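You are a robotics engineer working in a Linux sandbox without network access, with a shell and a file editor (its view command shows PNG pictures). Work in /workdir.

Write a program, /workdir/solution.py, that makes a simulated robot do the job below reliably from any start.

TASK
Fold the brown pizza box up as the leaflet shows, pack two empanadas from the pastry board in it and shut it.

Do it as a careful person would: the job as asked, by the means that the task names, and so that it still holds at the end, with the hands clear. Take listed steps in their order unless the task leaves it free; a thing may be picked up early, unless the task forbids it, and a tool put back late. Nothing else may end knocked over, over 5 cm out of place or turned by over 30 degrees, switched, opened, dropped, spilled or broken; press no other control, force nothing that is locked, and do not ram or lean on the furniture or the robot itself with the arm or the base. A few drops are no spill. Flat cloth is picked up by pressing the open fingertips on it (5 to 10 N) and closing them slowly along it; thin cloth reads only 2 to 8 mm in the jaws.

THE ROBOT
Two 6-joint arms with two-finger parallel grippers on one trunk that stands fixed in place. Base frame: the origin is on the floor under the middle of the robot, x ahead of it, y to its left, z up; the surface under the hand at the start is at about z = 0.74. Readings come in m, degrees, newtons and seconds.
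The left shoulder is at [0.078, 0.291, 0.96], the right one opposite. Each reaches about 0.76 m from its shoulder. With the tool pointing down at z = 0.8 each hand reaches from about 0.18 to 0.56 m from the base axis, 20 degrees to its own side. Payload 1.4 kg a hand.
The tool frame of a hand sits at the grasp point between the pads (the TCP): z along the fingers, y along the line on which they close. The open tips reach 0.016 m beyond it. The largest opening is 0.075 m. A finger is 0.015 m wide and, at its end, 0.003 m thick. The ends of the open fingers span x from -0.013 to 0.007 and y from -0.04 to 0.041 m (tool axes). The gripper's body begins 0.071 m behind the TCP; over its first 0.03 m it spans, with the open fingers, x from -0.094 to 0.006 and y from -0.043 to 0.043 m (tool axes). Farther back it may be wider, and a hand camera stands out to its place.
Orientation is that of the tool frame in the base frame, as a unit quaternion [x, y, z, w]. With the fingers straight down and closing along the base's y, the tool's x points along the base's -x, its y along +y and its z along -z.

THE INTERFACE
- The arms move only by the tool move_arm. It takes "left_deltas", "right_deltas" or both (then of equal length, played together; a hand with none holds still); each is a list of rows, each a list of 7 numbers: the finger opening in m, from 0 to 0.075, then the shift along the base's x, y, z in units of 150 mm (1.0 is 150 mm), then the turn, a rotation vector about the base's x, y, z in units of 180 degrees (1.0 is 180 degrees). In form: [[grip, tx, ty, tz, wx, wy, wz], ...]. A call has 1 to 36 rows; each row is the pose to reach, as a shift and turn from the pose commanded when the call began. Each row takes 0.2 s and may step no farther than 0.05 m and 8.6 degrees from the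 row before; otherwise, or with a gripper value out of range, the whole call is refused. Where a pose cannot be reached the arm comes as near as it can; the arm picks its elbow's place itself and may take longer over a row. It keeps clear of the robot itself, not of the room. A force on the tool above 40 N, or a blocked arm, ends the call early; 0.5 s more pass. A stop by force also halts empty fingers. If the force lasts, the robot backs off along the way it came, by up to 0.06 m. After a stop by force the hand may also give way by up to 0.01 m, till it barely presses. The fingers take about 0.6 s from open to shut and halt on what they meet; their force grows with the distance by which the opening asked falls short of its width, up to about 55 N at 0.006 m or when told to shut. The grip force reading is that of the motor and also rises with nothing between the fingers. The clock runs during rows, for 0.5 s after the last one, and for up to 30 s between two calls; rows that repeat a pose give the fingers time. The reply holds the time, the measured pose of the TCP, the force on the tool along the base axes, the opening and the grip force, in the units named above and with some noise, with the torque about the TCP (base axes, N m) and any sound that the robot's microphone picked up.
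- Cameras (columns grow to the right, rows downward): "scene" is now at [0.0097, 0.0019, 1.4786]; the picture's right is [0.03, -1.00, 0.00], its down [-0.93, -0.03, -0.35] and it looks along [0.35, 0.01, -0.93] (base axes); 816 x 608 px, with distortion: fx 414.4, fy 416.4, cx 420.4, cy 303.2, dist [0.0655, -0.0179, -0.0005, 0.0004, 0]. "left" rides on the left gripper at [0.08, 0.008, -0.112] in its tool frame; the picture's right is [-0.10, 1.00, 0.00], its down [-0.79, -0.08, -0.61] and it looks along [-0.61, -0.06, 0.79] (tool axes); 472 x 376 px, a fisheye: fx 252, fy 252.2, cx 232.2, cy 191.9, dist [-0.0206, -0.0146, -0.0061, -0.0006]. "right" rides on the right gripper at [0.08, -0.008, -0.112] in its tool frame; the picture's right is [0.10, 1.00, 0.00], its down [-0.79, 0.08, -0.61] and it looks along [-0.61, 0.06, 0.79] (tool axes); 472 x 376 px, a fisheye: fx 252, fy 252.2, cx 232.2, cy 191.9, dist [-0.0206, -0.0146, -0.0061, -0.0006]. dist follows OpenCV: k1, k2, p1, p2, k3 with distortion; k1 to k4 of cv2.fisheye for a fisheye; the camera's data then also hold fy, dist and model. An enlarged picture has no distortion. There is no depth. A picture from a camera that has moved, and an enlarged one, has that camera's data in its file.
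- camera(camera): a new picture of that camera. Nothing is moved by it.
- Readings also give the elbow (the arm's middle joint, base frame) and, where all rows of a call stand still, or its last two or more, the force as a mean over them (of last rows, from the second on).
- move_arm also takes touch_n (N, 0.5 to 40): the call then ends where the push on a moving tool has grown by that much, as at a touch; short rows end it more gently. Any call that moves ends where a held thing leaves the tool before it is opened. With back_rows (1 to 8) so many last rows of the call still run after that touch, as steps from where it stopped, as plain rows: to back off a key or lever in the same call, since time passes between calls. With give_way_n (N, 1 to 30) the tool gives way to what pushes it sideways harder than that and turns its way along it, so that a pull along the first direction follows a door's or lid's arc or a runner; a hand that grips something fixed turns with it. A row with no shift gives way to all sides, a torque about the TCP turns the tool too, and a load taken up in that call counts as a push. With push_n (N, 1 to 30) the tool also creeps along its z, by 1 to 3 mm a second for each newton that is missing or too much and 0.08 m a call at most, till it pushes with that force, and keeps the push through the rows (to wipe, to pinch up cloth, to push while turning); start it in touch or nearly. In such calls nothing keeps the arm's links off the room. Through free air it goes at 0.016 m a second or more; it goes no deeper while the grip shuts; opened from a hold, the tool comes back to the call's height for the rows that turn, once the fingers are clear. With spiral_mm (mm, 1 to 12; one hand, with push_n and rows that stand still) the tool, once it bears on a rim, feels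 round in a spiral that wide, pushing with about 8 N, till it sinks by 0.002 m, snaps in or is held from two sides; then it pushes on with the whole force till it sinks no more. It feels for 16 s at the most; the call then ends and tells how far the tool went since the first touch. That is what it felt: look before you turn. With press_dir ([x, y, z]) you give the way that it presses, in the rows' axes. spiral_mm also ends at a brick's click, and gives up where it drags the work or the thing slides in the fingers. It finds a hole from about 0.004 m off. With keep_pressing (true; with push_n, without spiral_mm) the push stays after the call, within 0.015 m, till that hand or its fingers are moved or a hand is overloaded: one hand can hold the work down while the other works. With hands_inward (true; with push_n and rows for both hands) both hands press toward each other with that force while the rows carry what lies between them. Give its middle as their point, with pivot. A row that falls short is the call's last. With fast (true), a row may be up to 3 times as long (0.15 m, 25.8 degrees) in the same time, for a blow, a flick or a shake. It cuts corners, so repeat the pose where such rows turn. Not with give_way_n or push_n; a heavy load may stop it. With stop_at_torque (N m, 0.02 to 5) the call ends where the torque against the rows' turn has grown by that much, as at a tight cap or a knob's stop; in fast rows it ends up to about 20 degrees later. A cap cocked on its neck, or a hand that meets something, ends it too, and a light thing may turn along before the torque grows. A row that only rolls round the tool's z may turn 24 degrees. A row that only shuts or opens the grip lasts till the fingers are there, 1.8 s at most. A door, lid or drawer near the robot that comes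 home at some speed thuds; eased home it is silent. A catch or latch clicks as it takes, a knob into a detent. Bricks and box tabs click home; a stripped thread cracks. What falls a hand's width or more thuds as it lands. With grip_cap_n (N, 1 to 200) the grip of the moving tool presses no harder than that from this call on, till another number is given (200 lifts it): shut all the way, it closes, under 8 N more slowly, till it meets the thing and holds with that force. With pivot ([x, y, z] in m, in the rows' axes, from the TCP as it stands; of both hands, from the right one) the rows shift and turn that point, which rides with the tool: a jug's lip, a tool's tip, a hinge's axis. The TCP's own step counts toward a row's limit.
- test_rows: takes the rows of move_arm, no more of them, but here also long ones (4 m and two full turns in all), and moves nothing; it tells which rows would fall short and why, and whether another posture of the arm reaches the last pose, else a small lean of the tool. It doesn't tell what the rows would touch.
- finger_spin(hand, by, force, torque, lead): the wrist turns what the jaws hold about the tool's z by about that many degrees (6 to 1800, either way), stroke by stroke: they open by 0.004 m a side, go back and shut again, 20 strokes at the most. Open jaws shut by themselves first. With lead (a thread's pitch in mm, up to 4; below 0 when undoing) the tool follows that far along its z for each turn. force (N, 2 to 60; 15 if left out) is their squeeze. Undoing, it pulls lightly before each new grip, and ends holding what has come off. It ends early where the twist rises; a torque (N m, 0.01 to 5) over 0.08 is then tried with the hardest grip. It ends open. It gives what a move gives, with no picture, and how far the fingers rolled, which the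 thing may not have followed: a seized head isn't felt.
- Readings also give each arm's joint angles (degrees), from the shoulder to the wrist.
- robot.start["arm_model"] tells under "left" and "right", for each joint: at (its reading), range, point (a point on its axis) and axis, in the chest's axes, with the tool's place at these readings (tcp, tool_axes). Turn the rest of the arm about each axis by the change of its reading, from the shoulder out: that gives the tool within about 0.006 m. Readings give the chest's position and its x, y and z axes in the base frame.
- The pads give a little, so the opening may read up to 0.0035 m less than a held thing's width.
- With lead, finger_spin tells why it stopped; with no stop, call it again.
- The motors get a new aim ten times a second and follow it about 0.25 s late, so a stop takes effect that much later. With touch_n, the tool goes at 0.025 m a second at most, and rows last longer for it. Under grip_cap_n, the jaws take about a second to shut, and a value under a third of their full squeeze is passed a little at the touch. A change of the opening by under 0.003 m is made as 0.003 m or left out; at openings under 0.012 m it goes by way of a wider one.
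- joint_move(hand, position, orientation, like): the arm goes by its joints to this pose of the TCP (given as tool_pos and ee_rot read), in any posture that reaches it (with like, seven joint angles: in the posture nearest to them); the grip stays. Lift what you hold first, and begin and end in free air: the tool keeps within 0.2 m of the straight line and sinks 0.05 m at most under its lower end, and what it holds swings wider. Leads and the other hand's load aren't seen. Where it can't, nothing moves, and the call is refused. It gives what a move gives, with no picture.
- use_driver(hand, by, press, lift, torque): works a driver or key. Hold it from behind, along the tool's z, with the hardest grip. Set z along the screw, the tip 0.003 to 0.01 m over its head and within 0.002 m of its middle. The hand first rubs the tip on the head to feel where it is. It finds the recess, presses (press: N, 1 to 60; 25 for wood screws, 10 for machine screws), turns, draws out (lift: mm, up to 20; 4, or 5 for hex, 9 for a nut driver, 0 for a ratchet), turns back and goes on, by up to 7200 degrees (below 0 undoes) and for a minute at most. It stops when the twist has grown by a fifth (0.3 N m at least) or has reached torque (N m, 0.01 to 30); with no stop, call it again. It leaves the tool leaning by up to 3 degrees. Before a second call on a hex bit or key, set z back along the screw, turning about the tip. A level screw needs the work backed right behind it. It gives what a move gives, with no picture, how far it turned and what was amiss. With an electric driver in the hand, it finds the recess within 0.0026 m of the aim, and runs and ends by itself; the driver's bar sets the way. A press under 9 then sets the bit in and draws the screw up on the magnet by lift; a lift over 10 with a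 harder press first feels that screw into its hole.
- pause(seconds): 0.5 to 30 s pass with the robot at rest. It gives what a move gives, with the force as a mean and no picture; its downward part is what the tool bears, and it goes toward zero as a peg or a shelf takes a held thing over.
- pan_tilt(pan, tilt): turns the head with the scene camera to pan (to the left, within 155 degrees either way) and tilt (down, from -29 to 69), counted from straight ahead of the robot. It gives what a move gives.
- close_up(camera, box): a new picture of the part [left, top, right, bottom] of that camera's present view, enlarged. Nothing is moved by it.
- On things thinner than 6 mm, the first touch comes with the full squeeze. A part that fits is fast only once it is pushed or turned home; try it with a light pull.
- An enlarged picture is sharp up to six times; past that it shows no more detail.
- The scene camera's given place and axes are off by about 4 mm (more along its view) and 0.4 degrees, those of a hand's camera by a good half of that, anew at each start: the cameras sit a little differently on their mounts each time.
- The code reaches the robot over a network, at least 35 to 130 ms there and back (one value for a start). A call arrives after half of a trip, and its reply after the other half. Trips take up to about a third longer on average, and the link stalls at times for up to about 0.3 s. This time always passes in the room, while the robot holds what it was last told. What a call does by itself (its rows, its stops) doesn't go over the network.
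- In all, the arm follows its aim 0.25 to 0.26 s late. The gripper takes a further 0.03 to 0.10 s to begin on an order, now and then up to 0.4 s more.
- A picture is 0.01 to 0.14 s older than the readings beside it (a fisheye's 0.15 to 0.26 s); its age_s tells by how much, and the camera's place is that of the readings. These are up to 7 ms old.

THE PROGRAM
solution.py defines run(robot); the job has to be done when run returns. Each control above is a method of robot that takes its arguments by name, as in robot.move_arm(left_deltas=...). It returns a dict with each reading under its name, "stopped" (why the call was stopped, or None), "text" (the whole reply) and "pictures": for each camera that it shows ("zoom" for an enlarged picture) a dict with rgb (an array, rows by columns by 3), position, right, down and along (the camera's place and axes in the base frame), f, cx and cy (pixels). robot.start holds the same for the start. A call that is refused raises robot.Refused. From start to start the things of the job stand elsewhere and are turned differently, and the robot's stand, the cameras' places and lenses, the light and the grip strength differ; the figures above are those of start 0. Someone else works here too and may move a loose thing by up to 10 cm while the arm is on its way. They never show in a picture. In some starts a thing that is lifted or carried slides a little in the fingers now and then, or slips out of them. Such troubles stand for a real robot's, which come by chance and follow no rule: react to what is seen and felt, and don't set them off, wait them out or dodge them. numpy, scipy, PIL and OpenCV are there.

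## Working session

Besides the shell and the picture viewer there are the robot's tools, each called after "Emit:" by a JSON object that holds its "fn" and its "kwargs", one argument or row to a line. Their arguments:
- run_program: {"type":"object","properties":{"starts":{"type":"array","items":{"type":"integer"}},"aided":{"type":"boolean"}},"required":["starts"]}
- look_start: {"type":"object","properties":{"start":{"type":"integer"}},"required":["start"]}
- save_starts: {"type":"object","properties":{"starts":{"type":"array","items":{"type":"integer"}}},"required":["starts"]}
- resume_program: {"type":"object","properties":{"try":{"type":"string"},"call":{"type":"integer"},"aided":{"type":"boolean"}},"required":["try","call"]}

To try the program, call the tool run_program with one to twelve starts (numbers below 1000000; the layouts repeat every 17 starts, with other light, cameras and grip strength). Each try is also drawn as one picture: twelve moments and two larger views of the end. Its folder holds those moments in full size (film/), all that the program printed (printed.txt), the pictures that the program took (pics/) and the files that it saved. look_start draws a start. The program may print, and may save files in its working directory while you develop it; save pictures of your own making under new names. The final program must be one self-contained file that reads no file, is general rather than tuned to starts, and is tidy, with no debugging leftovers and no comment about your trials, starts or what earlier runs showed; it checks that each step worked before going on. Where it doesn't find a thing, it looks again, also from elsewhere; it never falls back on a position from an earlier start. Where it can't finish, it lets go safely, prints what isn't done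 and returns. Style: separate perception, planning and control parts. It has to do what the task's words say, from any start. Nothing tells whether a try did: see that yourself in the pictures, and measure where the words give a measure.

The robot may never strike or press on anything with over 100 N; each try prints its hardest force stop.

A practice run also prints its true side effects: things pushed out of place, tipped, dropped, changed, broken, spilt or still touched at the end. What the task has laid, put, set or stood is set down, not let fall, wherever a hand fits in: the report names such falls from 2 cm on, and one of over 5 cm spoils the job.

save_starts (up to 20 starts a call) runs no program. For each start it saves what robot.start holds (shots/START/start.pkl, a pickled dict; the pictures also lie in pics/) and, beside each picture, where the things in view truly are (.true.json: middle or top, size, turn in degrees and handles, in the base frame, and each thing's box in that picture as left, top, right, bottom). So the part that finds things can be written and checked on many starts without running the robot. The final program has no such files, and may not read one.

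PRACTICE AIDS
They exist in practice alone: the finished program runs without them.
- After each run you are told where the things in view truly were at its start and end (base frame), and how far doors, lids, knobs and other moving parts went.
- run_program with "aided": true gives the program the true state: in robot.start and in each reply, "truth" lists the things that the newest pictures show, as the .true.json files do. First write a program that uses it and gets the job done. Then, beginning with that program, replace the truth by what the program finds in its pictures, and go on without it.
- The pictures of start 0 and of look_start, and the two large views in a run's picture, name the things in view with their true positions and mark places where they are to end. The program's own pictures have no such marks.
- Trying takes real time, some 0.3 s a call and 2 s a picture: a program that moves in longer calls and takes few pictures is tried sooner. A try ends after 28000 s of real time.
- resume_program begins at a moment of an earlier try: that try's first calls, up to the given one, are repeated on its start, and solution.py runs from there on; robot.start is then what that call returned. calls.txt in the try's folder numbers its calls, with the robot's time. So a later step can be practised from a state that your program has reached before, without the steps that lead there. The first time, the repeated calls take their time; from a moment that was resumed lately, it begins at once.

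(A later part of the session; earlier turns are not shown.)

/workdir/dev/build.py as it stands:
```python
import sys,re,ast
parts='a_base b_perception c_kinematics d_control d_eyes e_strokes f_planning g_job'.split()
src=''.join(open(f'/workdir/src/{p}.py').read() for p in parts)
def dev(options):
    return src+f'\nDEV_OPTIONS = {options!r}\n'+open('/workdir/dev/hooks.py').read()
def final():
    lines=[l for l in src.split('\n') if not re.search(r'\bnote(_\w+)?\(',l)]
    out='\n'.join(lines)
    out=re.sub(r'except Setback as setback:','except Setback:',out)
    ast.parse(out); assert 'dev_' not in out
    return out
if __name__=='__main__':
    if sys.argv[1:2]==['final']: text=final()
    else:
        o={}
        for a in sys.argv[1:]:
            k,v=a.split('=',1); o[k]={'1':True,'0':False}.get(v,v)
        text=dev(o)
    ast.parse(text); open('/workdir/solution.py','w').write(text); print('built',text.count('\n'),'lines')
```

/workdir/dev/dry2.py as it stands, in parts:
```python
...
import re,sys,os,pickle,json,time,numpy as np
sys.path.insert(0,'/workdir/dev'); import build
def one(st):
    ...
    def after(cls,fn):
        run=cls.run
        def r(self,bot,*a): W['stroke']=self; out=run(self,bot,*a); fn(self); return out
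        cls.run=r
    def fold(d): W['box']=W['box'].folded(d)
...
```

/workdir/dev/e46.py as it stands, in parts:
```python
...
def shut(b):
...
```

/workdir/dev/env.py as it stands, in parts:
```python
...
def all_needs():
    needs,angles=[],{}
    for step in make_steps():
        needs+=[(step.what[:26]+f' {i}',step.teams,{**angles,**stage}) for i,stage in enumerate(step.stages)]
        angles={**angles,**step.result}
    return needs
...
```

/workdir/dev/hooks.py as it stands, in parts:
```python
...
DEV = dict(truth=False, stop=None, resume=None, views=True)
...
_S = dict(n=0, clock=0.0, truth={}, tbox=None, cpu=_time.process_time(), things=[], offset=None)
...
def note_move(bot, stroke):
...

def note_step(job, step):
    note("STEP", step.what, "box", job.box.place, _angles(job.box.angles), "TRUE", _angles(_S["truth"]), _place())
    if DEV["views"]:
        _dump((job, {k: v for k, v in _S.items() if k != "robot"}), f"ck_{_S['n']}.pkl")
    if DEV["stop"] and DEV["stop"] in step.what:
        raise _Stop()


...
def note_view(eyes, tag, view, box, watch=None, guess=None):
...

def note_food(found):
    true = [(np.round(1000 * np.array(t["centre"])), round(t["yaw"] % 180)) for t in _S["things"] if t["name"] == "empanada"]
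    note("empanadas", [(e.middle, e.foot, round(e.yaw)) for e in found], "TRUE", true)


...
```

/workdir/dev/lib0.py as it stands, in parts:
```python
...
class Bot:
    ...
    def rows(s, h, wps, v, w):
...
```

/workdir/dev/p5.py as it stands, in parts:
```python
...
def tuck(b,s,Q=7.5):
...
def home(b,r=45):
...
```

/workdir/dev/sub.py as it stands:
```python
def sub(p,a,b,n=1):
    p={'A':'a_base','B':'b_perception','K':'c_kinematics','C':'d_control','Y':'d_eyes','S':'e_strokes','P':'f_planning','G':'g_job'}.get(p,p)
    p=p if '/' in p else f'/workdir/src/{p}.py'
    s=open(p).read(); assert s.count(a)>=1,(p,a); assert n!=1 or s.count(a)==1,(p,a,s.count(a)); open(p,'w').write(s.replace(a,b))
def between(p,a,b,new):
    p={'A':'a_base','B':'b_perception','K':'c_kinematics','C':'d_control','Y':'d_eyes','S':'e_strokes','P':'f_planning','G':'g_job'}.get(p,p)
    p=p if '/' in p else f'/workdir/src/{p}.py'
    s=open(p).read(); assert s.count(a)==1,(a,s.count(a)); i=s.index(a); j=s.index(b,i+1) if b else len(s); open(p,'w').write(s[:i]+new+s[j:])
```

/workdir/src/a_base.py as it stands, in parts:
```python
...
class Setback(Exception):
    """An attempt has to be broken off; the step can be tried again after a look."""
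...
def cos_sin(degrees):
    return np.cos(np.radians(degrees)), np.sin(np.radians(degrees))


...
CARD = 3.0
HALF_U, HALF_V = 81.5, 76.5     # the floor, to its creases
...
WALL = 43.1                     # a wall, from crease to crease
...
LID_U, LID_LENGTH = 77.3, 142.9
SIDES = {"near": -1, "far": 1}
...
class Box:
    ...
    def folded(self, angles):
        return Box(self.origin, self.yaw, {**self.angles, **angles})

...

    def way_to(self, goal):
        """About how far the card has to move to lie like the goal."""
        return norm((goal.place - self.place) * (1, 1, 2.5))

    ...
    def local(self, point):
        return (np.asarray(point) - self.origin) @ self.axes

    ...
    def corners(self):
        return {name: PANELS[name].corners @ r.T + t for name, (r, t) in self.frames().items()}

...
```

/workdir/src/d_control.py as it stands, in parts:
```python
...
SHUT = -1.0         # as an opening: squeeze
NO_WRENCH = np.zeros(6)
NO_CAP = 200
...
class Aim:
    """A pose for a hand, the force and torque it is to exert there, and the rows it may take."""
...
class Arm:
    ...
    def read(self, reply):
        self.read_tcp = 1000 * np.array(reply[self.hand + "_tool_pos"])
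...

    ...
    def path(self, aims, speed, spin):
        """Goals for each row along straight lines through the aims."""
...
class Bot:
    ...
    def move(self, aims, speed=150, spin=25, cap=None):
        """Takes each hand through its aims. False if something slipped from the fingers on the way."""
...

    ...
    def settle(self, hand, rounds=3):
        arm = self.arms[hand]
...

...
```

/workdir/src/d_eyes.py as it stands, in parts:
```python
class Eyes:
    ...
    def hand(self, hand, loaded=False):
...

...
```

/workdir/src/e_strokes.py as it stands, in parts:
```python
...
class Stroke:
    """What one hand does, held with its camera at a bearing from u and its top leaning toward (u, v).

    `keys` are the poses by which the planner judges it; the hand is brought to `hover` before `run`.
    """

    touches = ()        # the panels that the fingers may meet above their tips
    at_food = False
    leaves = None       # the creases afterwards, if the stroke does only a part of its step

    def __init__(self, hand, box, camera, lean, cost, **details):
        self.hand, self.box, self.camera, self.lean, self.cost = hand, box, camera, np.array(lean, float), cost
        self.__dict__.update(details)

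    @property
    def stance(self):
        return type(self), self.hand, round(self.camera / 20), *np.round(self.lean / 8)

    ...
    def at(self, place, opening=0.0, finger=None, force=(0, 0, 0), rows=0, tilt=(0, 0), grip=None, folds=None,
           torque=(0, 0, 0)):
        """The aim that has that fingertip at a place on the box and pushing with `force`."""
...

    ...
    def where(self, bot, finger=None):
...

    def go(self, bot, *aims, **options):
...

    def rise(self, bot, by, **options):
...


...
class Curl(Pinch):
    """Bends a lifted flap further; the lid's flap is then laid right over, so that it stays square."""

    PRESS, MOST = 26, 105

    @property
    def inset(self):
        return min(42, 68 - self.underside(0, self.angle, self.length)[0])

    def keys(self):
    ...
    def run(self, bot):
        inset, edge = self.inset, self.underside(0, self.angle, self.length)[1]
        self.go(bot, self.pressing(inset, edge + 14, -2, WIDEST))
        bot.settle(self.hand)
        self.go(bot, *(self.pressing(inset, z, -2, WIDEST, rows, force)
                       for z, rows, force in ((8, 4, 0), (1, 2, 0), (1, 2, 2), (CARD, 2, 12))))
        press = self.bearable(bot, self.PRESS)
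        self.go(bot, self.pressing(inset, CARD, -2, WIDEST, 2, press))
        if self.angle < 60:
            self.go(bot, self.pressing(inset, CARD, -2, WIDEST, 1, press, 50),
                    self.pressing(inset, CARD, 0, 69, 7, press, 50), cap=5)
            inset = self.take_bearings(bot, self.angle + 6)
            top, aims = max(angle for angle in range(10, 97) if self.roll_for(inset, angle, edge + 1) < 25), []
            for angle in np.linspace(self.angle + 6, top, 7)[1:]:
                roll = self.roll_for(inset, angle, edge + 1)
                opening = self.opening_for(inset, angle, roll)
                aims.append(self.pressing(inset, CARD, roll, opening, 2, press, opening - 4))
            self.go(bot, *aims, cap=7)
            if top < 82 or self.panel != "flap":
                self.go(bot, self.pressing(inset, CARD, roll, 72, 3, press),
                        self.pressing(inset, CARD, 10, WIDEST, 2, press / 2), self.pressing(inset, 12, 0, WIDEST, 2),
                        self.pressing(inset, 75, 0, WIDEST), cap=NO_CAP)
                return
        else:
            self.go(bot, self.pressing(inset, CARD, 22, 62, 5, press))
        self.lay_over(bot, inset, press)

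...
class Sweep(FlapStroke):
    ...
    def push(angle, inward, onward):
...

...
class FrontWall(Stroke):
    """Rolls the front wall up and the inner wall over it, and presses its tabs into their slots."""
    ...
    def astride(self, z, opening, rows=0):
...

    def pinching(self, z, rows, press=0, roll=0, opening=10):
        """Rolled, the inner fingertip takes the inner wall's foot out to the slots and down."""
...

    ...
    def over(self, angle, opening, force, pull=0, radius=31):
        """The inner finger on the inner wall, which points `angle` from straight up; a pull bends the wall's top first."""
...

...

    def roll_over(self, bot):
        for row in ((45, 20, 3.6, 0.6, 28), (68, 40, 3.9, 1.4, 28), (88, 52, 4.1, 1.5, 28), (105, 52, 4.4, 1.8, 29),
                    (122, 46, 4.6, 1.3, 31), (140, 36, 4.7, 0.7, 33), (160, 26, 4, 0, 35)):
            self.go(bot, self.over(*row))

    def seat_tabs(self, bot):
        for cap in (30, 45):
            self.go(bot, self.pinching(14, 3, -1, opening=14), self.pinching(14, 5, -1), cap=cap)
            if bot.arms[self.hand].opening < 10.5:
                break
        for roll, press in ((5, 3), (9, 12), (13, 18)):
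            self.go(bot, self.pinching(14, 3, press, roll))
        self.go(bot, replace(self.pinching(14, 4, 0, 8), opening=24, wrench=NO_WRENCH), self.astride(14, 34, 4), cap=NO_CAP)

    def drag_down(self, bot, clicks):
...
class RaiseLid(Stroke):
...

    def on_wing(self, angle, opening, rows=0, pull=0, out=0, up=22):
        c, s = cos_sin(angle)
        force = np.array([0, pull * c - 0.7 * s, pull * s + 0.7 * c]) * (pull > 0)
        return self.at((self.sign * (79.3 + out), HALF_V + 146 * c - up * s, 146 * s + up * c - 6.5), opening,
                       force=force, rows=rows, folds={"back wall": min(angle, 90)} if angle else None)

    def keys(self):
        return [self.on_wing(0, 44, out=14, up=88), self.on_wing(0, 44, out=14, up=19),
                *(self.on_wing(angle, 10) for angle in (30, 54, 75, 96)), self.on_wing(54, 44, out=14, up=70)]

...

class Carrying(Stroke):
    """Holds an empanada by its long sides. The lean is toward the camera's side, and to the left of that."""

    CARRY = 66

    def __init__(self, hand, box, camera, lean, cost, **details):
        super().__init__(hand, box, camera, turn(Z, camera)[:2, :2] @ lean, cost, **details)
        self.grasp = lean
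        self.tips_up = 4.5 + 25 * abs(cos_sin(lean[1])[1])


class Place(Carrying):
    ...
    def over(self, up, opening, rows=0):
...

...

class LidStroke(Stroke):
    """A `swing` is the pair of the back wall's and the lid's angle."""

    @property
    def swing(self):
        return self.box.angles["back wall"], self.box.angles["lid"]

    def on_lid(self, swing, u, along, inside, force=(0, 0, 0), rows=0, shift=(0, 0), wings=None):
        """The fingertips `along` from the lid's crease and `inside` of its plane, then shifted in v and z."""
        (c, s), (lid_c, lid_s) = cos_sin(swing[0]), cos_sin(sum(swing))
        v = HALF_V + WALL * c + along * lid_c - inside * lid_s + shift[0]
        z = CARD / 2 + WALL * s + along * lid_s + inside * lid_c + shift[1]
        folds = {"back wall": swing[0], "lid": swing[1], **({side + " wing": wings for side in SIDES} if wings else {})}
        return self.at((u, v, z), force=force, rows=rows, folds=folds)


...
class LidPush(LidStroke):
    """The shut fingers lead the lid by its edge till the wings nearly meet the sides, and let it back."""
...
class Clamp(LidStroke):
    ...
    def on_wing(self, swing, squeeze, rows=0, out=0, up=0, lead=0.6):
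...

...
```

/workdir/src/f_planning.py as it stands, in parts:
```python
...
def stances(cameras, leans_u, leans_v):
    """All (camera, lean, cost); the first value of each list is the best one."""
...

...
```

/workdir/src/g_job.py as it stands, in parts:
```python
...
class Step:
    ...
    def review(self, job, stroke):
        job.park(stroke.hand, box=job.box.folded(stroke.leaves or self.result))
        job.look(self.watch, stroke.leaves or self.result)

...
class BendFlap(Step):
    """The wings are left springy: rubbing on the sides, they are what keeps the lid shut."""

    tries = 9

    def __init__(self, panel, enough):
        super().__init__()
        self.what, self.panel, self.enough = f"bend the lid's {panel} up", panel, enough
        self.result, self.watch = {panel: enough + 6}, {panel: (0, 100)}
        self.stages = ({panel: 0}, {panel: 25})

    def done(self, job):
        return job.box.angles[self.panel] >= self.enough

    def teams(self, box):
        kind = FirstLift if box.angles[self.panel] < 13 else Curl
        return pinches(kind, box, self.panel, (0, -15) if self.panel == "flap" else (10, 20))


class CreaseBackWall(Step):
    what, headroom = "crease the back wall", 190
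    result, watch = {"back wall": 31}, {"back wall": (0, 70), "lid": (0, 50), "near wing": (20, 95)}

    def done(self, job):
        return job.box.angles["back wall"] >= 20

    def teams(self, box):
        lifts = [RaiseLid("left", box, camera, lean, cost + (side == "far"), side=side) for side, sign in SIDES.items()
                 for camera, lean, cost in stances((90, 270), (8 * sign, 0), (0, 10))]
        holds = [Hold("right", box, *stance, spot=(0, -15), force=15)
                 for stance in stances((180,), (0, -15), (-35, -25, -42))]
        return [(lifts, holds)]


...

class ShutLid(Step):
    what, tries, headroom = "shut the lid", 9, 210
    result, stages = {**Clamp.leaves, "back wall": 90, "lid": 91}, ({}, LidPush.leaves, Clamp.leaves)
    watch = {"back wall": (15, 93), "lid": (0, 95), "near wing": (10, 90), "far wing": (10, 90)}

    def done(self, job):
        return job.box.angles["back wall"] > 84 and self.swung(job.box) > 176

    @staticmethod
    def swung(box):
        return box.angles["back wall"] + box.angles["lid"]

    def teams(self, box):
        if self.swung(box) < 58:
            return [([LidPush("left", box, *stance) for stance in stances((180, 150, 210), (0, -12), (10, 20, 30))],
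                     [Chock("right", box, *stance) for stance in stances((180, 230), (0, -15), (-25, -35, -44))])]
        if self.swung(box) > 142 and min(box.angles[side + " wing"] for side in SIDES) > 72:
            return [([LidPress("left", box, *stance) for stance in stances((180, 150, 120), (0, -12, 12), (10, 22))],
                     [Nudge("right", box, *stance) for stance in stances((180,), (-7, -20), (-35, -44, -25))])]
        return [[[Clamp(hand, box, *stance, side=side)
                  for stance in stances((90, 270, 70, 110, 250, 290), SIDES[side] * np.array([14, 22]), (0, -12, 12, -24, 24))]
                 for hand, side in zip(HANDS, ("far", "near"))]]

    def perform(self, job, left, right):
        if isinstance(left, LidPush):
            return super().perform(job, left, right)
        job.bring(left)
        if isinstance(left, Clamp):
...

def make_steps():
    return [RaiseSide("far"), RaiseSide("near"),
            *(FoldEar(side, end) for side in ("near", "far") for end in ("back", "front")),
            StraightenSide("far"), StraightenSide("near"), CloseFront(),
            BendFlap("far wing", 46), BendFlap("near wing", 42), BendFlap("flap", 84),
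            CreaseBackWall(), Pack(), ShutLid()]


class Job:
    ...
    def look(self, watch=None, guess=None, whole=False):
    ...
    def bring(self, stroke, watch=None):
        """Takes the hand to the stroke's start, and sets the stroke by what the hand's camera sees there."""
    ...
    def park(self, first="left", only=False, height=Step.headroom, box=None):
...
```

```bash
cd /workdir; cat > dev/seq.py <<'E'
# usage: seq.py RUNPATTERN STROKE keys... : sequence of true angles after each move of the first use of a stroke
import sys,re,glob
pat,stroke,keys=sys.argv[1],sys.argv[2],sys.argv[3:]
for p in sorted(glob.glob(f'/workdir/runs/{pat}/log.txt')):
    cur={};rows=[];on=False
    for l in open(p):
        if 'TRUE' in l and 'STEP' in l:
            if on: break
            cur=dict((k,int(v)) for k,v in re.findall(r'([A-Z]+)=(-?\d+)',l.split('TRUE')[1]))
        elif ' tip ' in l:
            cur.update((k,int(v)) for k,v in re.findall(r'([A-Z]+)=(-?\d+)',l))
            if f' {stroke} ' in l: on=True; rows.append(dict(cur))
    print(p.split('/')[3])
    for k in keys: print('  ',k.ljust(4),' '.join(str(r.get(k,0)).rjust(3) for r in rows[:22]))
E
python3 dev/seq.py '081*' FrontWall W NFE FFE NS FS | cut -c1-8,25-80
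```

```text
081_star
   W     78  91  91  91  91  91  87  87  88  90  91  91  91  89 
   NFE   88  91  94  97  96  97  89  89  89  89  90  90  90  90 
   FFE   87  90  96  99  99  96  89  89  89  89  90  90  90  90 
   NS    84  84  84  84  84  85  89  89  90  88  88  88  88  88 
   FS    86  86  86  86  86  86  89  89  90  90  90  90  90  90 
081_star
   W     76  91  91  92  92  92  91  88  88  90  91  91  91
   NFE   88  91  97 102 100 100  94  90  90  90  90  90  90
   FFE   88  90 100 106 103  99  94  90  90  90  90  90  90
   NS    84  84  84  84  84  85  90  90  90  88  88  88  89
   FS    86  86  86  85  85  85  90  90  90  88  88  88  88
081_star
   W     71  91  91  91  91  91  88  88  88  90  91  91  91  89 
   NFE   89  89  89  91  91  92  90  90  90  90  90  90  90  90 
   FFE   87  90  91  92  94  95  91  90  90  90  90  90  90  90 
   NS    87  87  87  87  87  88  90  90  90  88  88  88  88  88 
   FS    86  86  86  86  86  88  90  90  90  88  88  88  88  88 
081_star
   W     77  91  91  91  91  91  87  88  88  90  91  91  91
   NFE   88  90  92  96  96  94  89  89  89  89  89  89  89
   FFE   88  91  92  95  98  98  89  89  89  89  89  89  89
   NS    88  88  88  88  88  88  89  90  90  90  90  90  90
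   FS    83  83  83  83  83  86  89  90  90  88  88  88  88
081_star
   W     73  91  93  94  94  94  94  94  94  92  90  76  76  84 
   NFE   90  92 113 121 121 122 122 123 123 117 114  97  95 100 
   FFE   89  92 116 127 130 127 124 124 124 116 114  96  94  98 
   NS    81  81  81  79  79  79  80  81  82  83  88  91  91  92 
   FS    82  82  81  81  80  80  80  80  82  83  88  91  91  91 
081_star
   W     74  90  92  92  92  92  91  87  88  90  91  91  91
   NFE   88  91  98 104 104 104 102  89  89  89  90  90  90
   FFE   87  90 104 113 112 108  99  89  89  89  90  90  90
   NS    82  82  82  82  82  83  85  88  89  88  88  88  88
   FS    85  85  84  84  84  84  84  88  89  88  88  88  88
081_star
   W     77  91  91  91  91  91  90  90  90  90  91  91  91
   NFE   90  90  93  96  96  96  92  92  91  90  90  90  90
   FFE   89  90  92  96  96  96  92  92  91  90  90  90  90
   NS    86  86  86  86  86  87  90  90  90  90  90  90  90
   FS    88  88  88  88  88  88  90  90  90  89  89  89  89
081_star
   W     75  91  91  91  91  91  91  91  90  90  91  91  91
   NFE   88  90  90  92  93  93  92  91  90  90  90  90  90
   FFE   89  90  91  93  95  95  93  92  91  90  90  90  90
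   NS    87  87  87  87  87  89  90  90  90  89  89  89  89
   FS    86  86  86  86  86  89  90  90  90  88  88  88  89
```

```bash
cd /workdir; cat src/f_planning.py; cat dev/sub.py; sed -n 95,146p src/c_kinematics.py
```

```text
# ---------------------------------------------------------------------------------------
# Planning: how to hold the hands, how to get them there, and where the box has to lie
# ---------------------------------------------------------------------------------------

def stances(cameras, leans_u, leans_v):
    """All (camera, lean, cost); the first value of each list is the best one."""
    return [(camera, (u, v), abs(camera - cameras[0]) / 60 + np.hypot(u - leans_u[0], v - leans_v[0]) / 20)
            for camera in cameras for u in leans_u for v in leans_v if np.hypot(u, v) <= 46]


def level_stances(cameras, leans):
    """Stances that keep both fingertips at one height: they lean toward the camera's side, or away."""
    return [(camera, lean * np.array(cos_sin(camera)), 0.3 * i + abs(lean - leans[0]) / 15)
            for i, camera in enumerate(cameras) for lean in leans]


def holders(hand, box, spots, force):
    sign = 1 if hand == "left" else -1
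    cameras = (135, 90, 180, 240) if hand == "left" else (230, 120, 180, 270, 320)
    return [Hold(hand, box, camera, lean, cost + 0.3 * i, spot=spot, force=force) for i, spot in enumerate(spots)
            for camera, lean, cost in stances(cameras, (0, -20, 15), (10 * sign, 25 * sign))]


class Planner:
    """`spare` is 1 when planning ahead, for a box that may yet end up a little off, and else 0."""

    IDEAL = np.array([385, 90, 8])
    PLACES = np.array(list(itertools.product(range(250, 500, 15), range(-30, 241, 30), range(-25, 56, 10))))
    PARK = {"left": (260, 450, 980), "right": (260, -450, 980)}

    def __init__(self, arms):
        self.arms, self.surroundings = arms, None

    def shapes(self, stroke, spare):
        """The arm at each of the stroke's keys, as it will be and as it is commanded; None if one won't do."""
        arm, keys = self.arms[stroke.hand], stroke.keys()
        aims, postures = [stroke.hover(), *keys] if type(stroke).hover is not Stroke.hover else keys, []
        for aim in aims:
            q = arm.chain.joints(aim.tcp, aim.axes)
            postures.append(q)
            if not (arm.allows(q, 4 + 2 * spare) and arm.allows(arm.pushing(q, aim.wrench), 2 + 2 * spare)):
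                return None
        shapes = []
        for aim, q in zip(aims, postures):
            shape, asked = both = arm.shapes(q, aim.opening, aim.wrench)
            if (min(shape.shelf_gap + 8, asked.shelf_gap) < 8 * spare
                    or not self.surroundings.clear_of(shape.hand, 8 + 6 * spare, stroke.at_food)
                    or not self.surroundings.on_table(shape.hand, 5 * spare)
                    or (aim.box or stroke.box).distance(shape.above_tips, stroke.touches) < 0.8):
                return None
            shapes.append(both)
        return shapes[-len(keys):]

    def choose(self, teams, spare=0):
        """The cheapest strokes, one for each role of a team, that reach and keep clear of everything."""
        shapes = lru_cache(None)(lambda stroke: self.shapes(stroke, spare))
        teams = [team for team in teams if all(any(map(shapes, role)) for role in team)]
        choices = sorted((strokes for team in teams for strokes in itertools.product(*team)),
                         key=lambda strokes: sum(stroke.cost for stroke in strokes))
        best, widest = None, 10 + 4 * spare
        for strokes in itertools.islice((strokes for strokes in choices if all(map(shapes, strokes))), 400):
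            if len(strokes) == 1:
                return strokes
            first, second = map(shapes, strokes)
            gap = np.inf
            for a, b in reversed(list(itertools.zip_longest(first, second, fillvalue=second[-1]))):
                gap = min(gap, *(p.gap(q) for p, q in zip(a, b)))
                if gap < widest:
                    break
            if gap >= 18:
                return strokes
            if gap > widest:
                best, widest = strokes, gap
        return best

    def route(self, hand, aim, box):
        """Goals that take a hand, which is already clear of the box, to an aim."""
        arm, still = self.arms[hand], self.arms[other(hand)]
        still = still.shapes(*still.goal)
        start, end = arm.goal[0], arm.chain.joints(aim.tcp, aim.axes)
        if not arm.allows(end, 1.5):
            raise NoWay(f"the {hand} hand cannot reach")

        def moved(q, up=0, swing=0):
            linkage = arm.chain.linkage(q + swing * np.radians(25 if hand == "left" else -25) * np.eye(6)[0])
            return np.clip(arm.chain.joints(linkage.tcp + up * Z, linkage.axes), *(arm.chain.limits + [0.1, -0.1]).T
                           + arm.offsets)

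        def room(q):
            shape, asked = arm.shapes(q, max(aim.opening, arm.opening))
            return np.array([min(shape.gap(still[0]), asked.gap(still[1])) - 20, box.distance(shape.hand) - 15,
                             min(shape.shelf_gap + 8, asked.shelf_gap),
                             shape.hand[:, 2].min() - box.origin[2] - 55,
                             0 if self.surroundings is None or self.surroundings.clear_of(shape.hand, 8) else -20])

        middle, needed, best = (start + end) / 2, np.minimum(np.minimum(room(start), room(end)), 0), (-np.inf, None)
        for vias in ([], [moved(middle, 70)], [moved(end, 60)], [moved(start, 80), moved(end, 80)], [moved(end, 0, 1)],
                     [moved(start, 0, 1), moved(end, 0, 1)], [moved(start, 80, 1), moved(end, 80, 1)],
                     [moved(start, 150), moved(end, 150)], [moved(start, 150, 1), moved(end, 150)]):
            path = []
            for a, b in zip([start, *vias], [*vias, end]):
                length = norm(arm.chain.linkage(b).tcp - arm.chain.linkage(a).tcp)
                rows = 1 + int(max(length / 36, np.abs(b - a).max() / 0.11))
                path += [a + t * (b - a) for t in (easing(rows) if b is end else np.arange(1, rows + 1) / rows)]
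            best = max(best, (min((room(q) - needed).min() for q in path), path), key=lambda pair: pair[0])
            if best[0] > -3:
                break
        note("route", hand, round(best[0]), len(best[1])) if best[0] <= -3 else None
        if best[0] < -10:
            raise NoWay(f"no free way for the {hand} hand")
        return [(q, aim.opening, NO_WRENCH) for q in best[1]]

    def lies_free(self, box, margin, overhang=0):
        """Whether the box's floor is on the known table, and all of the box clear of other things."""
        corners = box.corners()
        rim = np.vstack([np.linspace(c, np.roll(c, 1, 0), 8).reshape(-1, 3) for c in corners.values()])
        return (self.surroundings.on_table(corners["floor"], margin - overhang)
                and self.surroundings.clear_of(rim, margin))

    def way(self, box, goal):
        """The strokes that move the box to the goal."""
        (x, y, yaw), (goal_x, goal_y, goal_yaw) = box.place, goal.place
        for via in ([], [box.placed(goal_x, goal_y, yaw)], [box.placed(x, y, goal_yaw)], [box.placed(x, goal_y, yaw)]):
            way = [box, *via, goal]
            if all(self.lies_free(box.placed(*a.place + t * (b.place - a.place)), 0, overhang=25)
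                   for a, b in zip(way, way[1:]) for t in (0.25, 0.5, 0.75, 1)):
                strokes = self.choose(self.movers(box, way[1:]))
                if strokes:
                    return strokes
        return None

    def movers(self, box, way):
        """A wall that stands is a handle; else two hands press on panels that lie flat."""
        tows = []
        if box.angles["inner wall"] > 80:
            tows += [Tow("right", box, *stance, way=way, spot=(0, FrontWall.MIDDLE), touches=FrontWall.touches)
                     for stance in level_stances((180,), (10, 0, 22, 32))]
        for side, sign in SIDES.items():
            sag = 90 - box.angles[side + " side"]
            if sag < 22:
                tows += [Tow(hand, box, camera, lean + (sign * sag, 0), cost + 1, way=way,
                             spot=(sign * (HALF_U + 0.4 * sag), 0), touches=(side + " side",))
                         for hand, cameras in zip(HANDS, ((90, 270), (270, 90)))
                         for camera, lean, cost in level_stances(cameras, (0, 12, 25, -10))]
        teams = [(tows,)]
        for i, spots in enumerate([(98, -98), (160, -30), (35, -98), (200, 20)]):
            if (spots[0] < HALF_V or box.angles["back wall"] < 6) and (spots[1] > -HALF_V or box.angles["front wall"] < 6):
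                teams.append([[Drag(hand, box, camera, lean, cost + 3 + i / 3, way=way, spot=(0, v), partner=(0, partner),
                                    shoulder=self.arms[hand].chain.base)
                               for camera, lean, cost in stances(180 - sign * np.array([90, 45, 0]), (0, 15),
                                                                 sign * np.array([15, 30]))]
                              for hand, sign, v, partner in zip(HANDS, (1, -1), spots, spots[::-1])])
        return teams

    def relocation(self, box, needs):
        """The strokes that bring the box to where the longest run of the coming needs can be met.

        A need is a function that gives the teams for a box, and the creases' angles at that time.
        """
        weights = np.array([1, 0.7, 2.5])
        costs = (np.linalg.norm((self.PLACES - self.IDEAL) * weights, axis=1)
                 + 0.4 * np.linalg.norm((self.PLACES - box.place) * weights, axis=1))
        for spare in (1, 0):
            best, most, patience = None, 0, 120
            for place in self.PLACES[np.argsort(costs)]:
                goal = box.placed(*place)

                def met(index):
                    teams, angles = needs[index]
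                    state = goal.folded(angles)
                    return self.lies_free(state, 8 + 6 * spare) and self.choose(teams(state), spare)

                if not self.lies_free(goal, 8):
                    continue
                strokes = all(map(met, range(most, -1, -1))) and self.way(box, goal)
                if strokes:
                    best, most = strokes, next((i for i in range(most + 1, len(needs)) if not met(i)), len(needs))
                patience -= bool(best)
                if most == len(needs) or not patience:
                    break
            if best:
                note("relocation", best, best[0].way[-1].place, "spare", spare, "serves", most, "of", len(needs))
                return best
        return None
def sub(p,a,b,n=1):
    p={'A':'a_base','B':'b_perception','K':'c_kinematics','C':'d_control','Y':'d_eyes','S':'e_strokes','P':'f_planning','G':'g_job'}.get(p,p)
    p=p if '/' in p else f'/workdir/src/{p}.py'
    s=open(p).read(); assert s.count(a)>=1,(p,a); assert n!=1 or s.count(a)==1,(p,a,s.count(a)); open(p,'w').write(s.replace(a,b))
def between(p,a,b,new):
    p={'A':'a_base','B':'b_perception','K':'c_kinematics','C':'d_control','Y':'d_eyes','S':'e_strokes','P':'f_planning','G':'g_job'}.get(p,p)
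    p=p if '/' in p else f'/workdir/src/{p}.py'
    s=open(p).read(); assert s.count(a)==1,(a,s.count(a)); i=s.index(a); j=s.index(b,i+1) if b else len(s); open(p,'w').write(s[:i]+new+s[j:])
PALM = _shell((-92, 4), (-43, 43), (-97, -66))
CAMERA = np.vstack([_shell((66, 102), (-20, 20), (-142, -106)), _shell((-10, 66), (-10, 10), (-146, -126))])
WIDEST = 75.0
SHELF_FRONT, SHELF_LEVELS = 160.0, (790.0, 955.0)       # the shelf on the robot's trunk


class Shape:
    """An arm in one posture: points on its hand, and balls that cover its links and motors."""

    RADII = np.r_[[38] * 6, 60, [36] * 6, 48, 41, 36, 36, 41, 31, 31]

    def __init__(self, linkage, opening):
        self.linkage = linkage
        finger = FINGER + (0, max(opening, 0) / 2, 0)
        finger[:, 1] = np.minimum(finger[:, 1], 60 + 0.2 * finger[:, 0])
        self.local = np.vstack([finger, finger * (1, -1, 1), PALM, CAMERA])
        self.hand = self.local @ linkage.axes.T + linkage.tcp

    @cached_property
    def balls(self):
        (_, shoulder, elbow, pitch, wrist, _), axes = self.linkage.joint_points, self.linkage.joint_axes
        bulge = cross(pitch - elbow, axes[1]) / norm(pitch - elbow)
        return np.vstack([np.linspace(shoulder, elbow, 7), np.linspace(elbow + 45 * bulge, pitch + 12 * bulge, 8)[1:-1],
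                          np.linspace(pitch, wrist, 3), wrist + np.outer((35, 64), axes[4]),
                          wrist - np.outer((30, 55), axes[5])])

    @cached_property
    def tree(self):
        return cKDTree(self.hand)

    @property
    def above_tips(self):
        return self.hand[self.local[:, 2] < TIP[2] - 14]

    @property
    def shelf_gap(self):
        x, _, z = np.vstack([self.hand, self.balls[-7:]]).T
        beside = np.maximum(np.maximum(SHELF_LEVELS[0] - z, z - SHELF_LEVELS[1]), 0)
        gaps = np.where(beside > 0, np.hypot(np.maximum(x - SHELF_FRONT, 0), beside), x - SHELF_FRONT)
        return min(gaps[:-7].min(), (gaps[-7:] - self.RADII[-7:]).min())

    def gap(self, other):
        return min(self.tree.query(other.hand, distance_upper_bound=40)[0].min(),
                   (self.tree.query(other.balls)[0] - self.RADII).min(),
                   (other.tree.query(self.balls)[0] - self.RADII).min(),
                   (np.linalg.norm(self.balls[:, None] - other.balls, axis=2) - self.RADII[:, None] - self.RADII).min())

    def solids(self):
        """Convex pieces that cover the arm: fingers and palm first."""
        cuts = np.cumsum([len(FINGER), len(FINGER), len(PALM)])
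        cube = np.array(list(itertools.product((-1.1, 1.1), repeat=3)))
        return np.split(self.hand, cuts) + [ball + radius * cube for ball, radius in zip(self.balls, self.RADII)]
```

```bash
cd /workdir; cp -r src src_081; cat > /tmp/ed.py <<'E'
import sys; sys.path.insert(0,'/workdir/dev')
from sub import *
between('S','class LidStroke(Stroke):',None,'''class LidPush(Stroke):
    """The shut fingers lead the lid over by its edge, hold it ajar close to its crease, and press it home.

    Its `swing` is the lid's angle to the table: 0 flat open, 180 shut.
    """

    touches = ("lid", "flap")
    AJAR, NEAR, OVERLAP = 156, 55, 26

    def on(self, swing, along=None, force=(0, 0), rows=0, off=0, up=0):
        first = self.box.swing
        wall = np.interp(swing, (first, max(first + 20, 90)), (self.box.angles["back wall"], 90))
        lid, finger = np.array([cos_sin(swing), cos_sin(max(swing, 90 - self.lean[1]))])
        v, z = ((HALF_V, CARD / 2 + up) + WALL * np.array(cos_sin(wall)) + 3 * np.array(cos_sin(swing - 90))
                + (along * lid if along else LID_LENGTH * lid - self.OVERLAP * finger)
                + off * np.array(cos_sin(max(swing - 90, 0))))
        return self.at((0, v, z), force=(0, *force), rows=rows, folds={"back wall": wall, "lid": swing - wall})

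    def holding(self, swing, press, against=0, rows=3):
        return self.on(swing, self.NEAR, (-0.5 - against, -press), rows)

    def keys(self):
        first = self.box.swing
        return [self.on(first, off=30, up=45), self.on(first, off=22), self.on(max(first, 90), force=(-1, 0)),
                self.on(152, force=(-1, -2)), self.holding(self.AJAR, 3, 2), self.holding(180, 16, 2)]

    def run(self, bot, tuck):
        if self.box.swing < 168:
            self.lead_over(bot)
            tuck.push_in(bot, self, self.hold_ajar(bot))
        else:
            self.go(bot, self.holding(self.AJAR, 0, rows=0))
        self.go(bot, self.holding(178, 10, 1, 4), self.holding(180, 16, 2, 4), self.holding(180, 16, 2))
        self.go(bot, self.holding(180, 0, rows=4), self.holding(170, 0), self.on(170, self.NEAR, up=50))

    def lead_over(self, bot):
        first = self.box.swing
        self.go(bot, self.on(first, off=22))
        self.go(bot, *(self.on(swing, force=(-0.9, -np.interp(swing, (90, 125), (0, 1.3))), rows=2 + (swing > 90))
                       for swing in np.arange(first, 130, 12)), self.on(max(first, 130), force=(-0.9, -1.3), rows=2))
        for press in (1.3, 3, 5):
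            self.go(bot, self.on(150, force=(-0.9, -press), rows=7))
            if self.where(bot)[2] < 118:
                return
        raise Setback("a wing is caught on a side")

    def hold_ajar(self, bot):
        """Returns the press that holds the lid there."""
        press, height = 1.5, WALL + 1.5 * CARD + self.NEAR * cos_sin(self.AJAR)[1]
        self.go(bot, self.holding(self.AJAR, press, -1, 10))
        for _ in range(2):
            press = np.clip(press + 0.4 * (self.where(bot)[2] - height), -2, 5)
            self.go(bot, self.holding(self.AJAR, press))
        return press


class Tuck(Stroke):
    """The shut fingers stand before the box, so that it cannot slide; then they guide the lid's flap in."""

    touches = (*FrontWall.touches, "flap")

    def on(self, v, z, force=0, rows=0, back=0):
        return self.at((0, v, z), force=(0, force, 0), rows=rows, tilt=(0, -back))

    def hover(self):
        return self.on(-110, 85, back=15)

    def keys(self):
        return [*[self.on(-82, 32, back=15)] * 4, self.on(-58, 54, 4), self.on(-66, 50, 3)]

    def run(self, bot):
        self.go(bot, self.on(-98, 34, back=15), self.on(-82, 32, back=15))

    def push_in(self, bot, lid, press):
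        def both(v, z, force, swing, press):
            bot.move({self.hand: [self.on(v + slid(), z, force, 4)], lid.hand: [lid.holding(swing, press, 0.55 * force, 4)]})
            note_move(bot, self)
            note_move(bot, lid)

        def slid():
            return max(0, lid.where(bot)[1] - anchor)

        anchor = lid.where(bot)[1]
        edge = self.box.folded({"back wall": 90, "lid": lid.AJAR - 90}).corners()["flap"][2]
        top = max(self.box.local(edge)[2] - 20, 54)
        self.go(bot, self.on(-94, 40, back=15), self.on(-97, top))
        bot.settle(self.hand, 1)
        note_tuck(self)
        for v, share, force in ((-80, 0.1, 0.8), (-68, 0.6, 2), (-58, 1, 3)):
            both(v, top + share * (54 - top), force, lid.AJAR, press + share)
        while self.where(bot)[1] - slid() < -62 and force < 7:
            force += 1
            both(-58, 54, force, lid.AJAR, press + 1)
        for v, swing, press in ((-60, 165, 5), (-63, 172, 9), (-65, 175, 13)):
            both(v, 50, force, swing, press)
        self.go(bot, self.on(-76, 52, rows=4), self.on(-110, 70))
''')
sub('A','''    def way_to(self, goal):''','''    @property
    def swing(self):
        return self.angles["back wall"] + self.angles["lid"]

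    def way_to(self, goal):''')
between('G','class ShutLid(Step):','def make_steps','''class ShutLid(Step):
    what, tries, headroom = "shut the lid", 6, 210
    result, watch = {"back wall": 89, "lid": 91, "flap": 87}, {"back wall": (15, 93), "lid": (0, 95)}

    def done(self, job):
        return job.box.angles["back wall"] > 82 and job.box.swing > 176

    def teams(self, box):
        return [([LidPush("left", box, *stance) for stance in stances((180, 150, 210), (0, -12, 12), (32, 24, 40))],
                 [Tuck("right", box, *stance) for stance in stances((180,), (0, -12, -24), (-15, -21))])]

    def perform(self, job, push, tuck):
        job.bring(tuck)
        tuck.run(job.bot)
        job.bring(push)
        push.run(job.bot, tuck)
        self.review(job, tuck)


''')
sub('G','''            BendFlap("far wing", 46), BendFlap("near wing", 42), BendFlap("flap", 84),''','''            BendFlap("far wing", 86), BendFlap("near wing", 86), BendFlap("flap", 44),''')
sub('G','''"""The wings are left springy: rubbing on the sides, they are what keeps the lid shut."""''','''"""The flap is left springy: pressing on the front wall from inside, it is what keeps the lid shut."""''')
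sub('G','''        job.park(stroke.hand, box=job.box.folded(stroke.leaves or self.result))
        job.look(self.watch, stroke.leaves or self.result)''','''        job.park(stroke.hand, box=job.box.folded(self.result))
        job.look(self.watch, self.result)''')
sub('S','''    leaves = None       # the creases afterwards, if the stroke does only a part of its step
''','')
sub('G','''{"back wall": (0, 70), "lid": (0, 50), "near wing": (20, 95)}''','''{"back wall": (0, 70), "lid": (0, 50)}''')
sub('S','''"""Bends a lifted flap further; the lid's flap is then laid right over, so that it stays square."""''','''"""Bends a lifted flap further; a wing is then laid right over, so that it stays square."""''')
sub('S','''if top < 82 or self.panel != "flap":''','''if top < 82 or self.panel == "flap":''')
between('S','''        return [self.on_wing(0, 44, out=14, up=88)''','class Carrying','''        return [self.on_wing(0, 36, up=88), self.on_wing(0, 36, up=20),
                *(self.on_wing(angle, 10) for angle in (30, 54, 75, 96)), self.on_wing(54, 36, up=70)]

    def run(self, bot):
        self.go(bot, self.on_wing(0, 36, up=20))
        held = self.go(bot, self.on_wing(0, SHUT, 8), cap=7)
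        for angles in ((6, 14, 24, 34), (46, 58, 70), (80, 90, 96)):
            held = held and self.go(bot, *(self.on_wing(angle, SHUT, 2, 1) for angle in angles))
        if held:
            self.go(bot, *(self.on_wing(angle, SHUT, 2, pull) for angle, pull in ((88, 1), (76, 0.5), (64, 0), (54, 0))))
        aim = bot.arms[self.hand].aim
        self.go(bot, Aim(aim.tcp, aim.axes, 36, rows=6), cap=NO_CAP)
        self.rise(bot, 80)


''')
sub('S','def on_wing(self, angle, opening, rows=0, pull=0, out=0, up=22):','def on_wing(self, angle, opening, rows=0, pull=0, up=22):')
sub('S','self.sign * (79.3 + out)','self.sign * LID_U')
sub('G','for camera, lean, cost in stances((90, 270), (8 * sign, 0), (0, 10))]','for camera, lean, cost in stances((90, 270), (0, -8), (0, 10))]')
sub('G','''cost + (side == "far"), side=side) for side, sign in SIDES.items()''','''cost + (side == "far"), side=side) for side in SIDES''')
# front wall
sub('S','''        self.go(bot, replace(self.pinching(14, 4, 0, 8), opening=24, wrench=NO_WRENCH), self.astride(14, 34, 4), cap=NO_CAP)
''','''        self.go(bot, self.pinching(14, 4, 8, 5), self.pinching(14, 4))
        self.go(bot, self.astride(14, 16, 5), self.astride(14, 34, 4))
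''')
sub('S','''            if bot.arms[self.hand].opening < 10.5:
                break
''','''            if bot.arms[self.hand].opening < 10.5:
                break
        if bot.arms[self.hand].opening < 5:
            raise Setback("the wall is not between the fingers")
''')
between('S','''    def roll_over(self, bot):''','''    def seat_tabs''','''    def roll_over(self, bot):
        """A wall that leans in swings the ears under the inner wall; easing it outward lets them back."""
        for row in ((45, 20, 3.4, 0.2, 28), (68, 40, 3.7, -0.5, 28), (78, 46, 3.7, -1.5, 26), (90, 52, 4.1, 0.5, 28),
                    (105, 52, 4.4, 1.8, 29), (122, 46, 4.6, 1.3, 31)):
            self.go(bot, self.over(*row))
        for pull in (-2.5, -4, None):
            if self.where(bot)[2] < 43:
                break
            if pull is None:
                raise Setback("the inner wall does not go down")
            self.go(bot, self.over(85, 46, 2, pull, 26), self.over(105, 46, 4.4, pull / 2, 28), self.over(122, 46, 4.6))
        self.go(bot, self.over(140, 36, 4.7, 0.7, 33), self.over(160, 26, 4, 0, 35))

''')
sub('/workdir/dev/hooks.py','''def note_food(found):''','''def note_tuck(stroke):
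    job = _S.get("job")
    if job and DEV["views"]:
        note_view(job.eyes, "tuck", job.eyes.hand("right"), stroke.box.folded({"back wall": 90, "lid": 66}), {}, {})


def note_food(found):''')
sub('/workdir/dev/hooks.py','''def note_step(job, step):
''','''def note_step(job, step):
    _S["job"] = job
''')
E
python3 /tmp/ed.py; sed -i 's/if k != "robot"}/if k not in ("robot", "job")}/' dev/hooks.py; cat dev/map.py | head -40; cat dev/dry2.py | head -70
```

```text
exec(open('/workdir/dev/env.py').read())
import string
st=start_of(16); P=Planner({h:Arm(h,st) for h in HANDS}); P.surroundings=Free(); N=all_needs(); L=string.ascii_lowercase
only=sys.argv[2] if len(sys.argv)>2 else L
if '-15' in sys.argv[1]: print({L[i]:n[0] for i,n in enumerate(N) if L[i] in only})
for yaw in map(int,sys.argv[1].split(',')):
    print('yaw',yaw,'y=0..240')
    for x in range(310,480,30):
        print(x,*[''.join(L[i] for i,(w,t,a) in enumerate(N) if L[i] in only and not P.choose(t(Box((x,y,740),yaw,a)),1)).ljust(min(12,len(only)+1),'.') for y in range(0,241,60)])
"""dry run: python3 dev/dry2.py START... ; perfect arms, predicted box"""
import re,sys,os,pickle,json,time,numpy as np
sys.path.insert(0,'/workdir/dev'); import build
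def one(st):
    os.makedirs(f'/tmp/dry/{st}',exist_ok=True); os.chdir(f'/tmp/dry/{st}'); open('log.txt','w')
    G={'__name__':'__main__'}; exec(compile(build.dev(dict(views=False)),'solution.py','exec'),G); g=type('g',(),G)
    start=pickle.load(open(f'/workdir/shots/{st}/start.pkl','rb')); T=json.load(open(f'/workdir/shots/{st}/pics/000_scene.true.json'))['things']
    tb=[t for t in T if t['name']=='brown pizza box'][0]
    W=dict(box=g.Box((1000*tb['centre'][0],1000*tb['centre'][1],740),tb['yaw']),stroke=None,t=0,pics=0,gap=(99,0))
    W['emp']=[g.Empanada(1000*np.array(t['centre'][:2]),t['yaw']%180,754) for t in T if t['name']=='empanada']
    class Refused(Exception): pass
    class Fake:
        def __init__(s): s.start=start; s.Refused=Refused
        def __getattr__(s,name):
            def f(**k):
                bot=sys._getframe(1).f_locals['self']; r=dict(text='',stopped=None)
                if name=='move_arm': W['t']+=0.6+0.2*len(k.get('left_deltas') or k['right_deltas'])
                r['clock']=W['t']
                for n,a in bot.arms.items():
                    l=a.motor_chain.linkage(a.goal[0]-a.offsets-a.give(a.goal[0],a.goal[2])); r[n+'_contact_force']=a.goal[2][:3]; r[n+'_tool_pos']=l.tcp/1000; r[n+'_ee_rot']=g.Rotation.from_matrix(l.axes).as_quat()
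                    kind=type(W['stroke']).__name__
                    r[n+'_opening']=(a.goal[1] if a.goal[1]>=0 else {'FirstLift':63,'Fetch':44,'Place':44}.get(kind,9))/1000
                    if kind=='Curl' and a.goal[1]==50: r[n+'_opening']=(W['stroke'].inset+W['stroke'].underside(0,W['stroke'].angle+6,W['stroke'].length)[0])/1000
                if type(W['stroke']).__name__=='FrontWall' and bot.arms['right'].goal[1]<0 and bot.arms['right'].goal[2][2]<-15: r['text']='heard: click, click'
                return r
            return f
    play=g.Bot.play
    def play2(self,paths,cap=None):
        N=max(map(len,paths.values()))
        for i in range(0,N,2):
            sh=[a.shapes(*x)[1] for n,a in self.arms.items() for x in [paths[n][min(i,len(paths[n])-1)] if n in paths else a.goal]]
            gap=sh[0].gap(sh[1]); sg=min(s.shelf_gap for s in sh)
            if gap<8 or sg<-5: G['note']('CLOSE',round(gap),round(min(sg,99)),W['stroke']); break
        return play(self,paths,cap)
    g.Bot.play=play2
    E=g.Eyes
    import glob,cv2
    whole=None
    for p in sorted(glob.glob('/workdir/runs/07[1-9]*/views/00*.pkl')):
        if int(p.split('/')[3].split('start')[1])%17==st:
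            d=G['_load'](p)
            if d['tag']=='whole':
                whole=d['view']; whole.rgb=cv2.imdecode(whole.rgb,1); bits,shape=whole.hidden; whole.hidden=np.unpackbits(bits)[:shape[0]*shape[1]].reshape(shape); W['box']=d['box']; break
    def scene(self,*a):
        if whole: return whole
        v=g.View(start['pictures']['scene']); arms=[g.Arm(h,start) for h in g.HANDS]
        v.hide([E.SHELF]+[s for a in arms for s in a.shape.solids()],3); return v
    def cp(b): return g.Box(b.origin,b.yaw,b.angles)
    def pic(x): W['pics']+=1; return x
    def fb(self,table): self.table_edges=g.find_table_edges(scene(self),W['box']); return pic(cp(W['box']))
    E.find_blank=fb
    E.box_from_above=lambda self,*a,**k: pic(cp(W['box']))
    E.box_from_hand=lambda self,*a,**k: pic(cp(W['box']))
    E.sight_hand=lambda self,h,box: pic([(self.bot.arms[h].joints-self.bot.arms[h].offsets,self.bot.arms[h].pose.tcp+0.01,self.bot.arms[h].pose.axes)])
    box0=W['box']; emp0=list(W['emp'])
    def table(self,box,*a):
        if 'sur' not in W: W['sur']=g.Surroundings(scene(self),box0,emp0,*self.table_edges)
        return pic((list(W['emp']),W['sur']))
    E.table=table; E.empanada_under=lambda self,h,e,*a: pic(e)
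    def after(cls,fn):
        run=cls.run
        def r(self,bot,*a): W['stroke']=self; out=run(self,bot,*a); fn(self); return out
        cls.run=r
    def fold(d): W['box']=W['box'].folded(d)
    after(g.FirstLift,lambda s: fold({s.panel:18 if 'wall' not in s.panel and 'side' not in s.panel else 10}))
    after(g.Curl,lambda s: fold({s.panel:90 if s.panel=='flap' and s.angle>22 else s.angle*1.3+5}))
    after(g.Sweep,lambda s: fold({s.panel:86,**{e:-20 for e in s.touches[1:]}}))
    after(g.EarFold,lambda s: fold({s.ear:87,s.side:76}))
    after(g.Straighten,lambda s: fold({s.panel:86}))
    after(g.FrontWall,lambda s: fold(g.CloseFront.result))
```

```bash
cd /workdir; sed -n 70,100p dev/dry2.py; python3 - <<'E'
exec(open('/workdir/dev/env.py').read())
import string
print({string.ascii_lowercase[i]:n[0] for i,n in enumerate(all_needs())})
E
```

```text
    after(g.FrontWall,lambda s: fold(g.CloseFront.result))
    after(g.RaiseLid,lambda s: fold({'back wall':31}))
    def moved(s): W['box']=W['box'].placed(*s.way[-1].place)
    after(g.Drag,moved); after(g.Tow,moved)
    after(g.Fetch,lambda s: W.update(emp=[e for e in W['emp'] if e is not s.empanada]))
    after(g.Place,lambda s: W['emp'].append(g.Empanada(s.box.point((*s.spot,0))[:2],s.box.yaw+90,743)))
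    after(g.LidPush,lambda s: fold(s.leaves)); after(g.Clamp,lambda s: fold(s.leaves)); after(g.LidPress,lambda s: fold(g.ShutLid.result))
    lower=g.LidPress.lower; g.LidPress.lower=lambda s,b: lower(s,b) and False
    t0=time.time(); G['run'](Fake()); log=open('log.txt').read().split('\n')
    print('start',st,'whole' if whole else 'startpic',f"calls {G['_S']['n']} pics {W['pics']} robot {W['t']:.0f}s cpu {time.time()-t0:.0f}s")
    for l in log:
        if any(k in l for k in ('SETBACK','relocation','CLOSE','cpu','route','Error','GAVE')): print('   ',re.sub(r'\((Drag|Tow).*\) \[',r'\1 [',l)[:130])
for st in sys.argv[1:]: one(int(st))
{'a': 'raise the far side 0', 'b': 'raise the far side 1', 'c': 'raise the near side 0', 'd': 'raise the near side 1', 'e': 'fold the near back ear in 0', 'f': 'fold the near front ear in 0', 'g': 'fold the far back ear in 0', 'h': 'fold the far front ear in 0', 'i': 'straighten the far side 0', 'j': 'straighten the near side 0', 'k': 'fold the front wall over a 0', 'l': 'fold the front wall over a 1', 'm': "bend the lid's far wing up 0", 'n': "bend the lid's far wing up 1", 'o': "bend the lid's near wing u 0", 'p': "bend the lid's near wing u 1", 'q': "bend the lid's flap up 0", 'r': "bend the lid's flap up 1", 's': 'crease the back wall 0', 't': 'pack two empanadas 0', 'u': 'shut the lid 0'}
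```

```bash
cd /workdir; python3 - <<'E'
import sys; sys.path.insert(0,'/workdir/dev')
from sub import *
between('/workdir/dev/dry2.py','    after(g.LidPush,lambda s: fold(s.leaves))','    t0=time.time()','    after(g.LidPush,lambda s: fold(g.ShutLid.result))\n')
sub('/workdir/dev/dry2.py',"s.panel=='flap' and s.angle>22","s.panel!='flap' and s.angle>22")
E
time python3 dev/map.py -5,10,25 su
```

```text
yaw -5 y=0..240
310 ... ... ... s.. s..
340 ... ... ... ... s..
370 ... ... ... ... s..
400 ... ... ... ... s..
430 ... ... ... ... s..
460 ... ... ... s.. su.
yaw 10 y=0..240
310 ... s.. s.. s.. s..
340 ... ... ... ... ...
370 ... ... ... ... s..
400 ... ... ... ... s..
430 ... ... ... s.. s..
460 ... ... ... s.. su.
yaw 25 y=0..240
310 u.. u.. u.. u.. su.
340 u.. u.. u.. su. su.
370 ... ... ... s.. s..
400 ... ... s.. s.. su.
430 s.. s.. ... s.. su.
460 s.. s.. s.. su. su.
real	0m12.441s
user	0m12.541s
sys	0m0.092s
```

```bash
cd /workdir; python3 dev/dry2.py 16 && python3 dev/build.py truth=1 resume=/workdir/runs/081_start50/ck_492.pkl
```

```text
start 16 whole calls 641 pics 103 robot 835s cpu 105s
    5 6s relocation Drag [370. 150.  15.] spare 1 serves 7 of 21
    5 6s cpu 77.7
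    239 337s relocation Tow [370. 180.  -5.] spare 1 serves 4 of 14
    239 337s cpu 11.1
    319 460s relocation Tow [370. 150.  -5.] spare 1 serves 11 of 11
built 2724 lines
```

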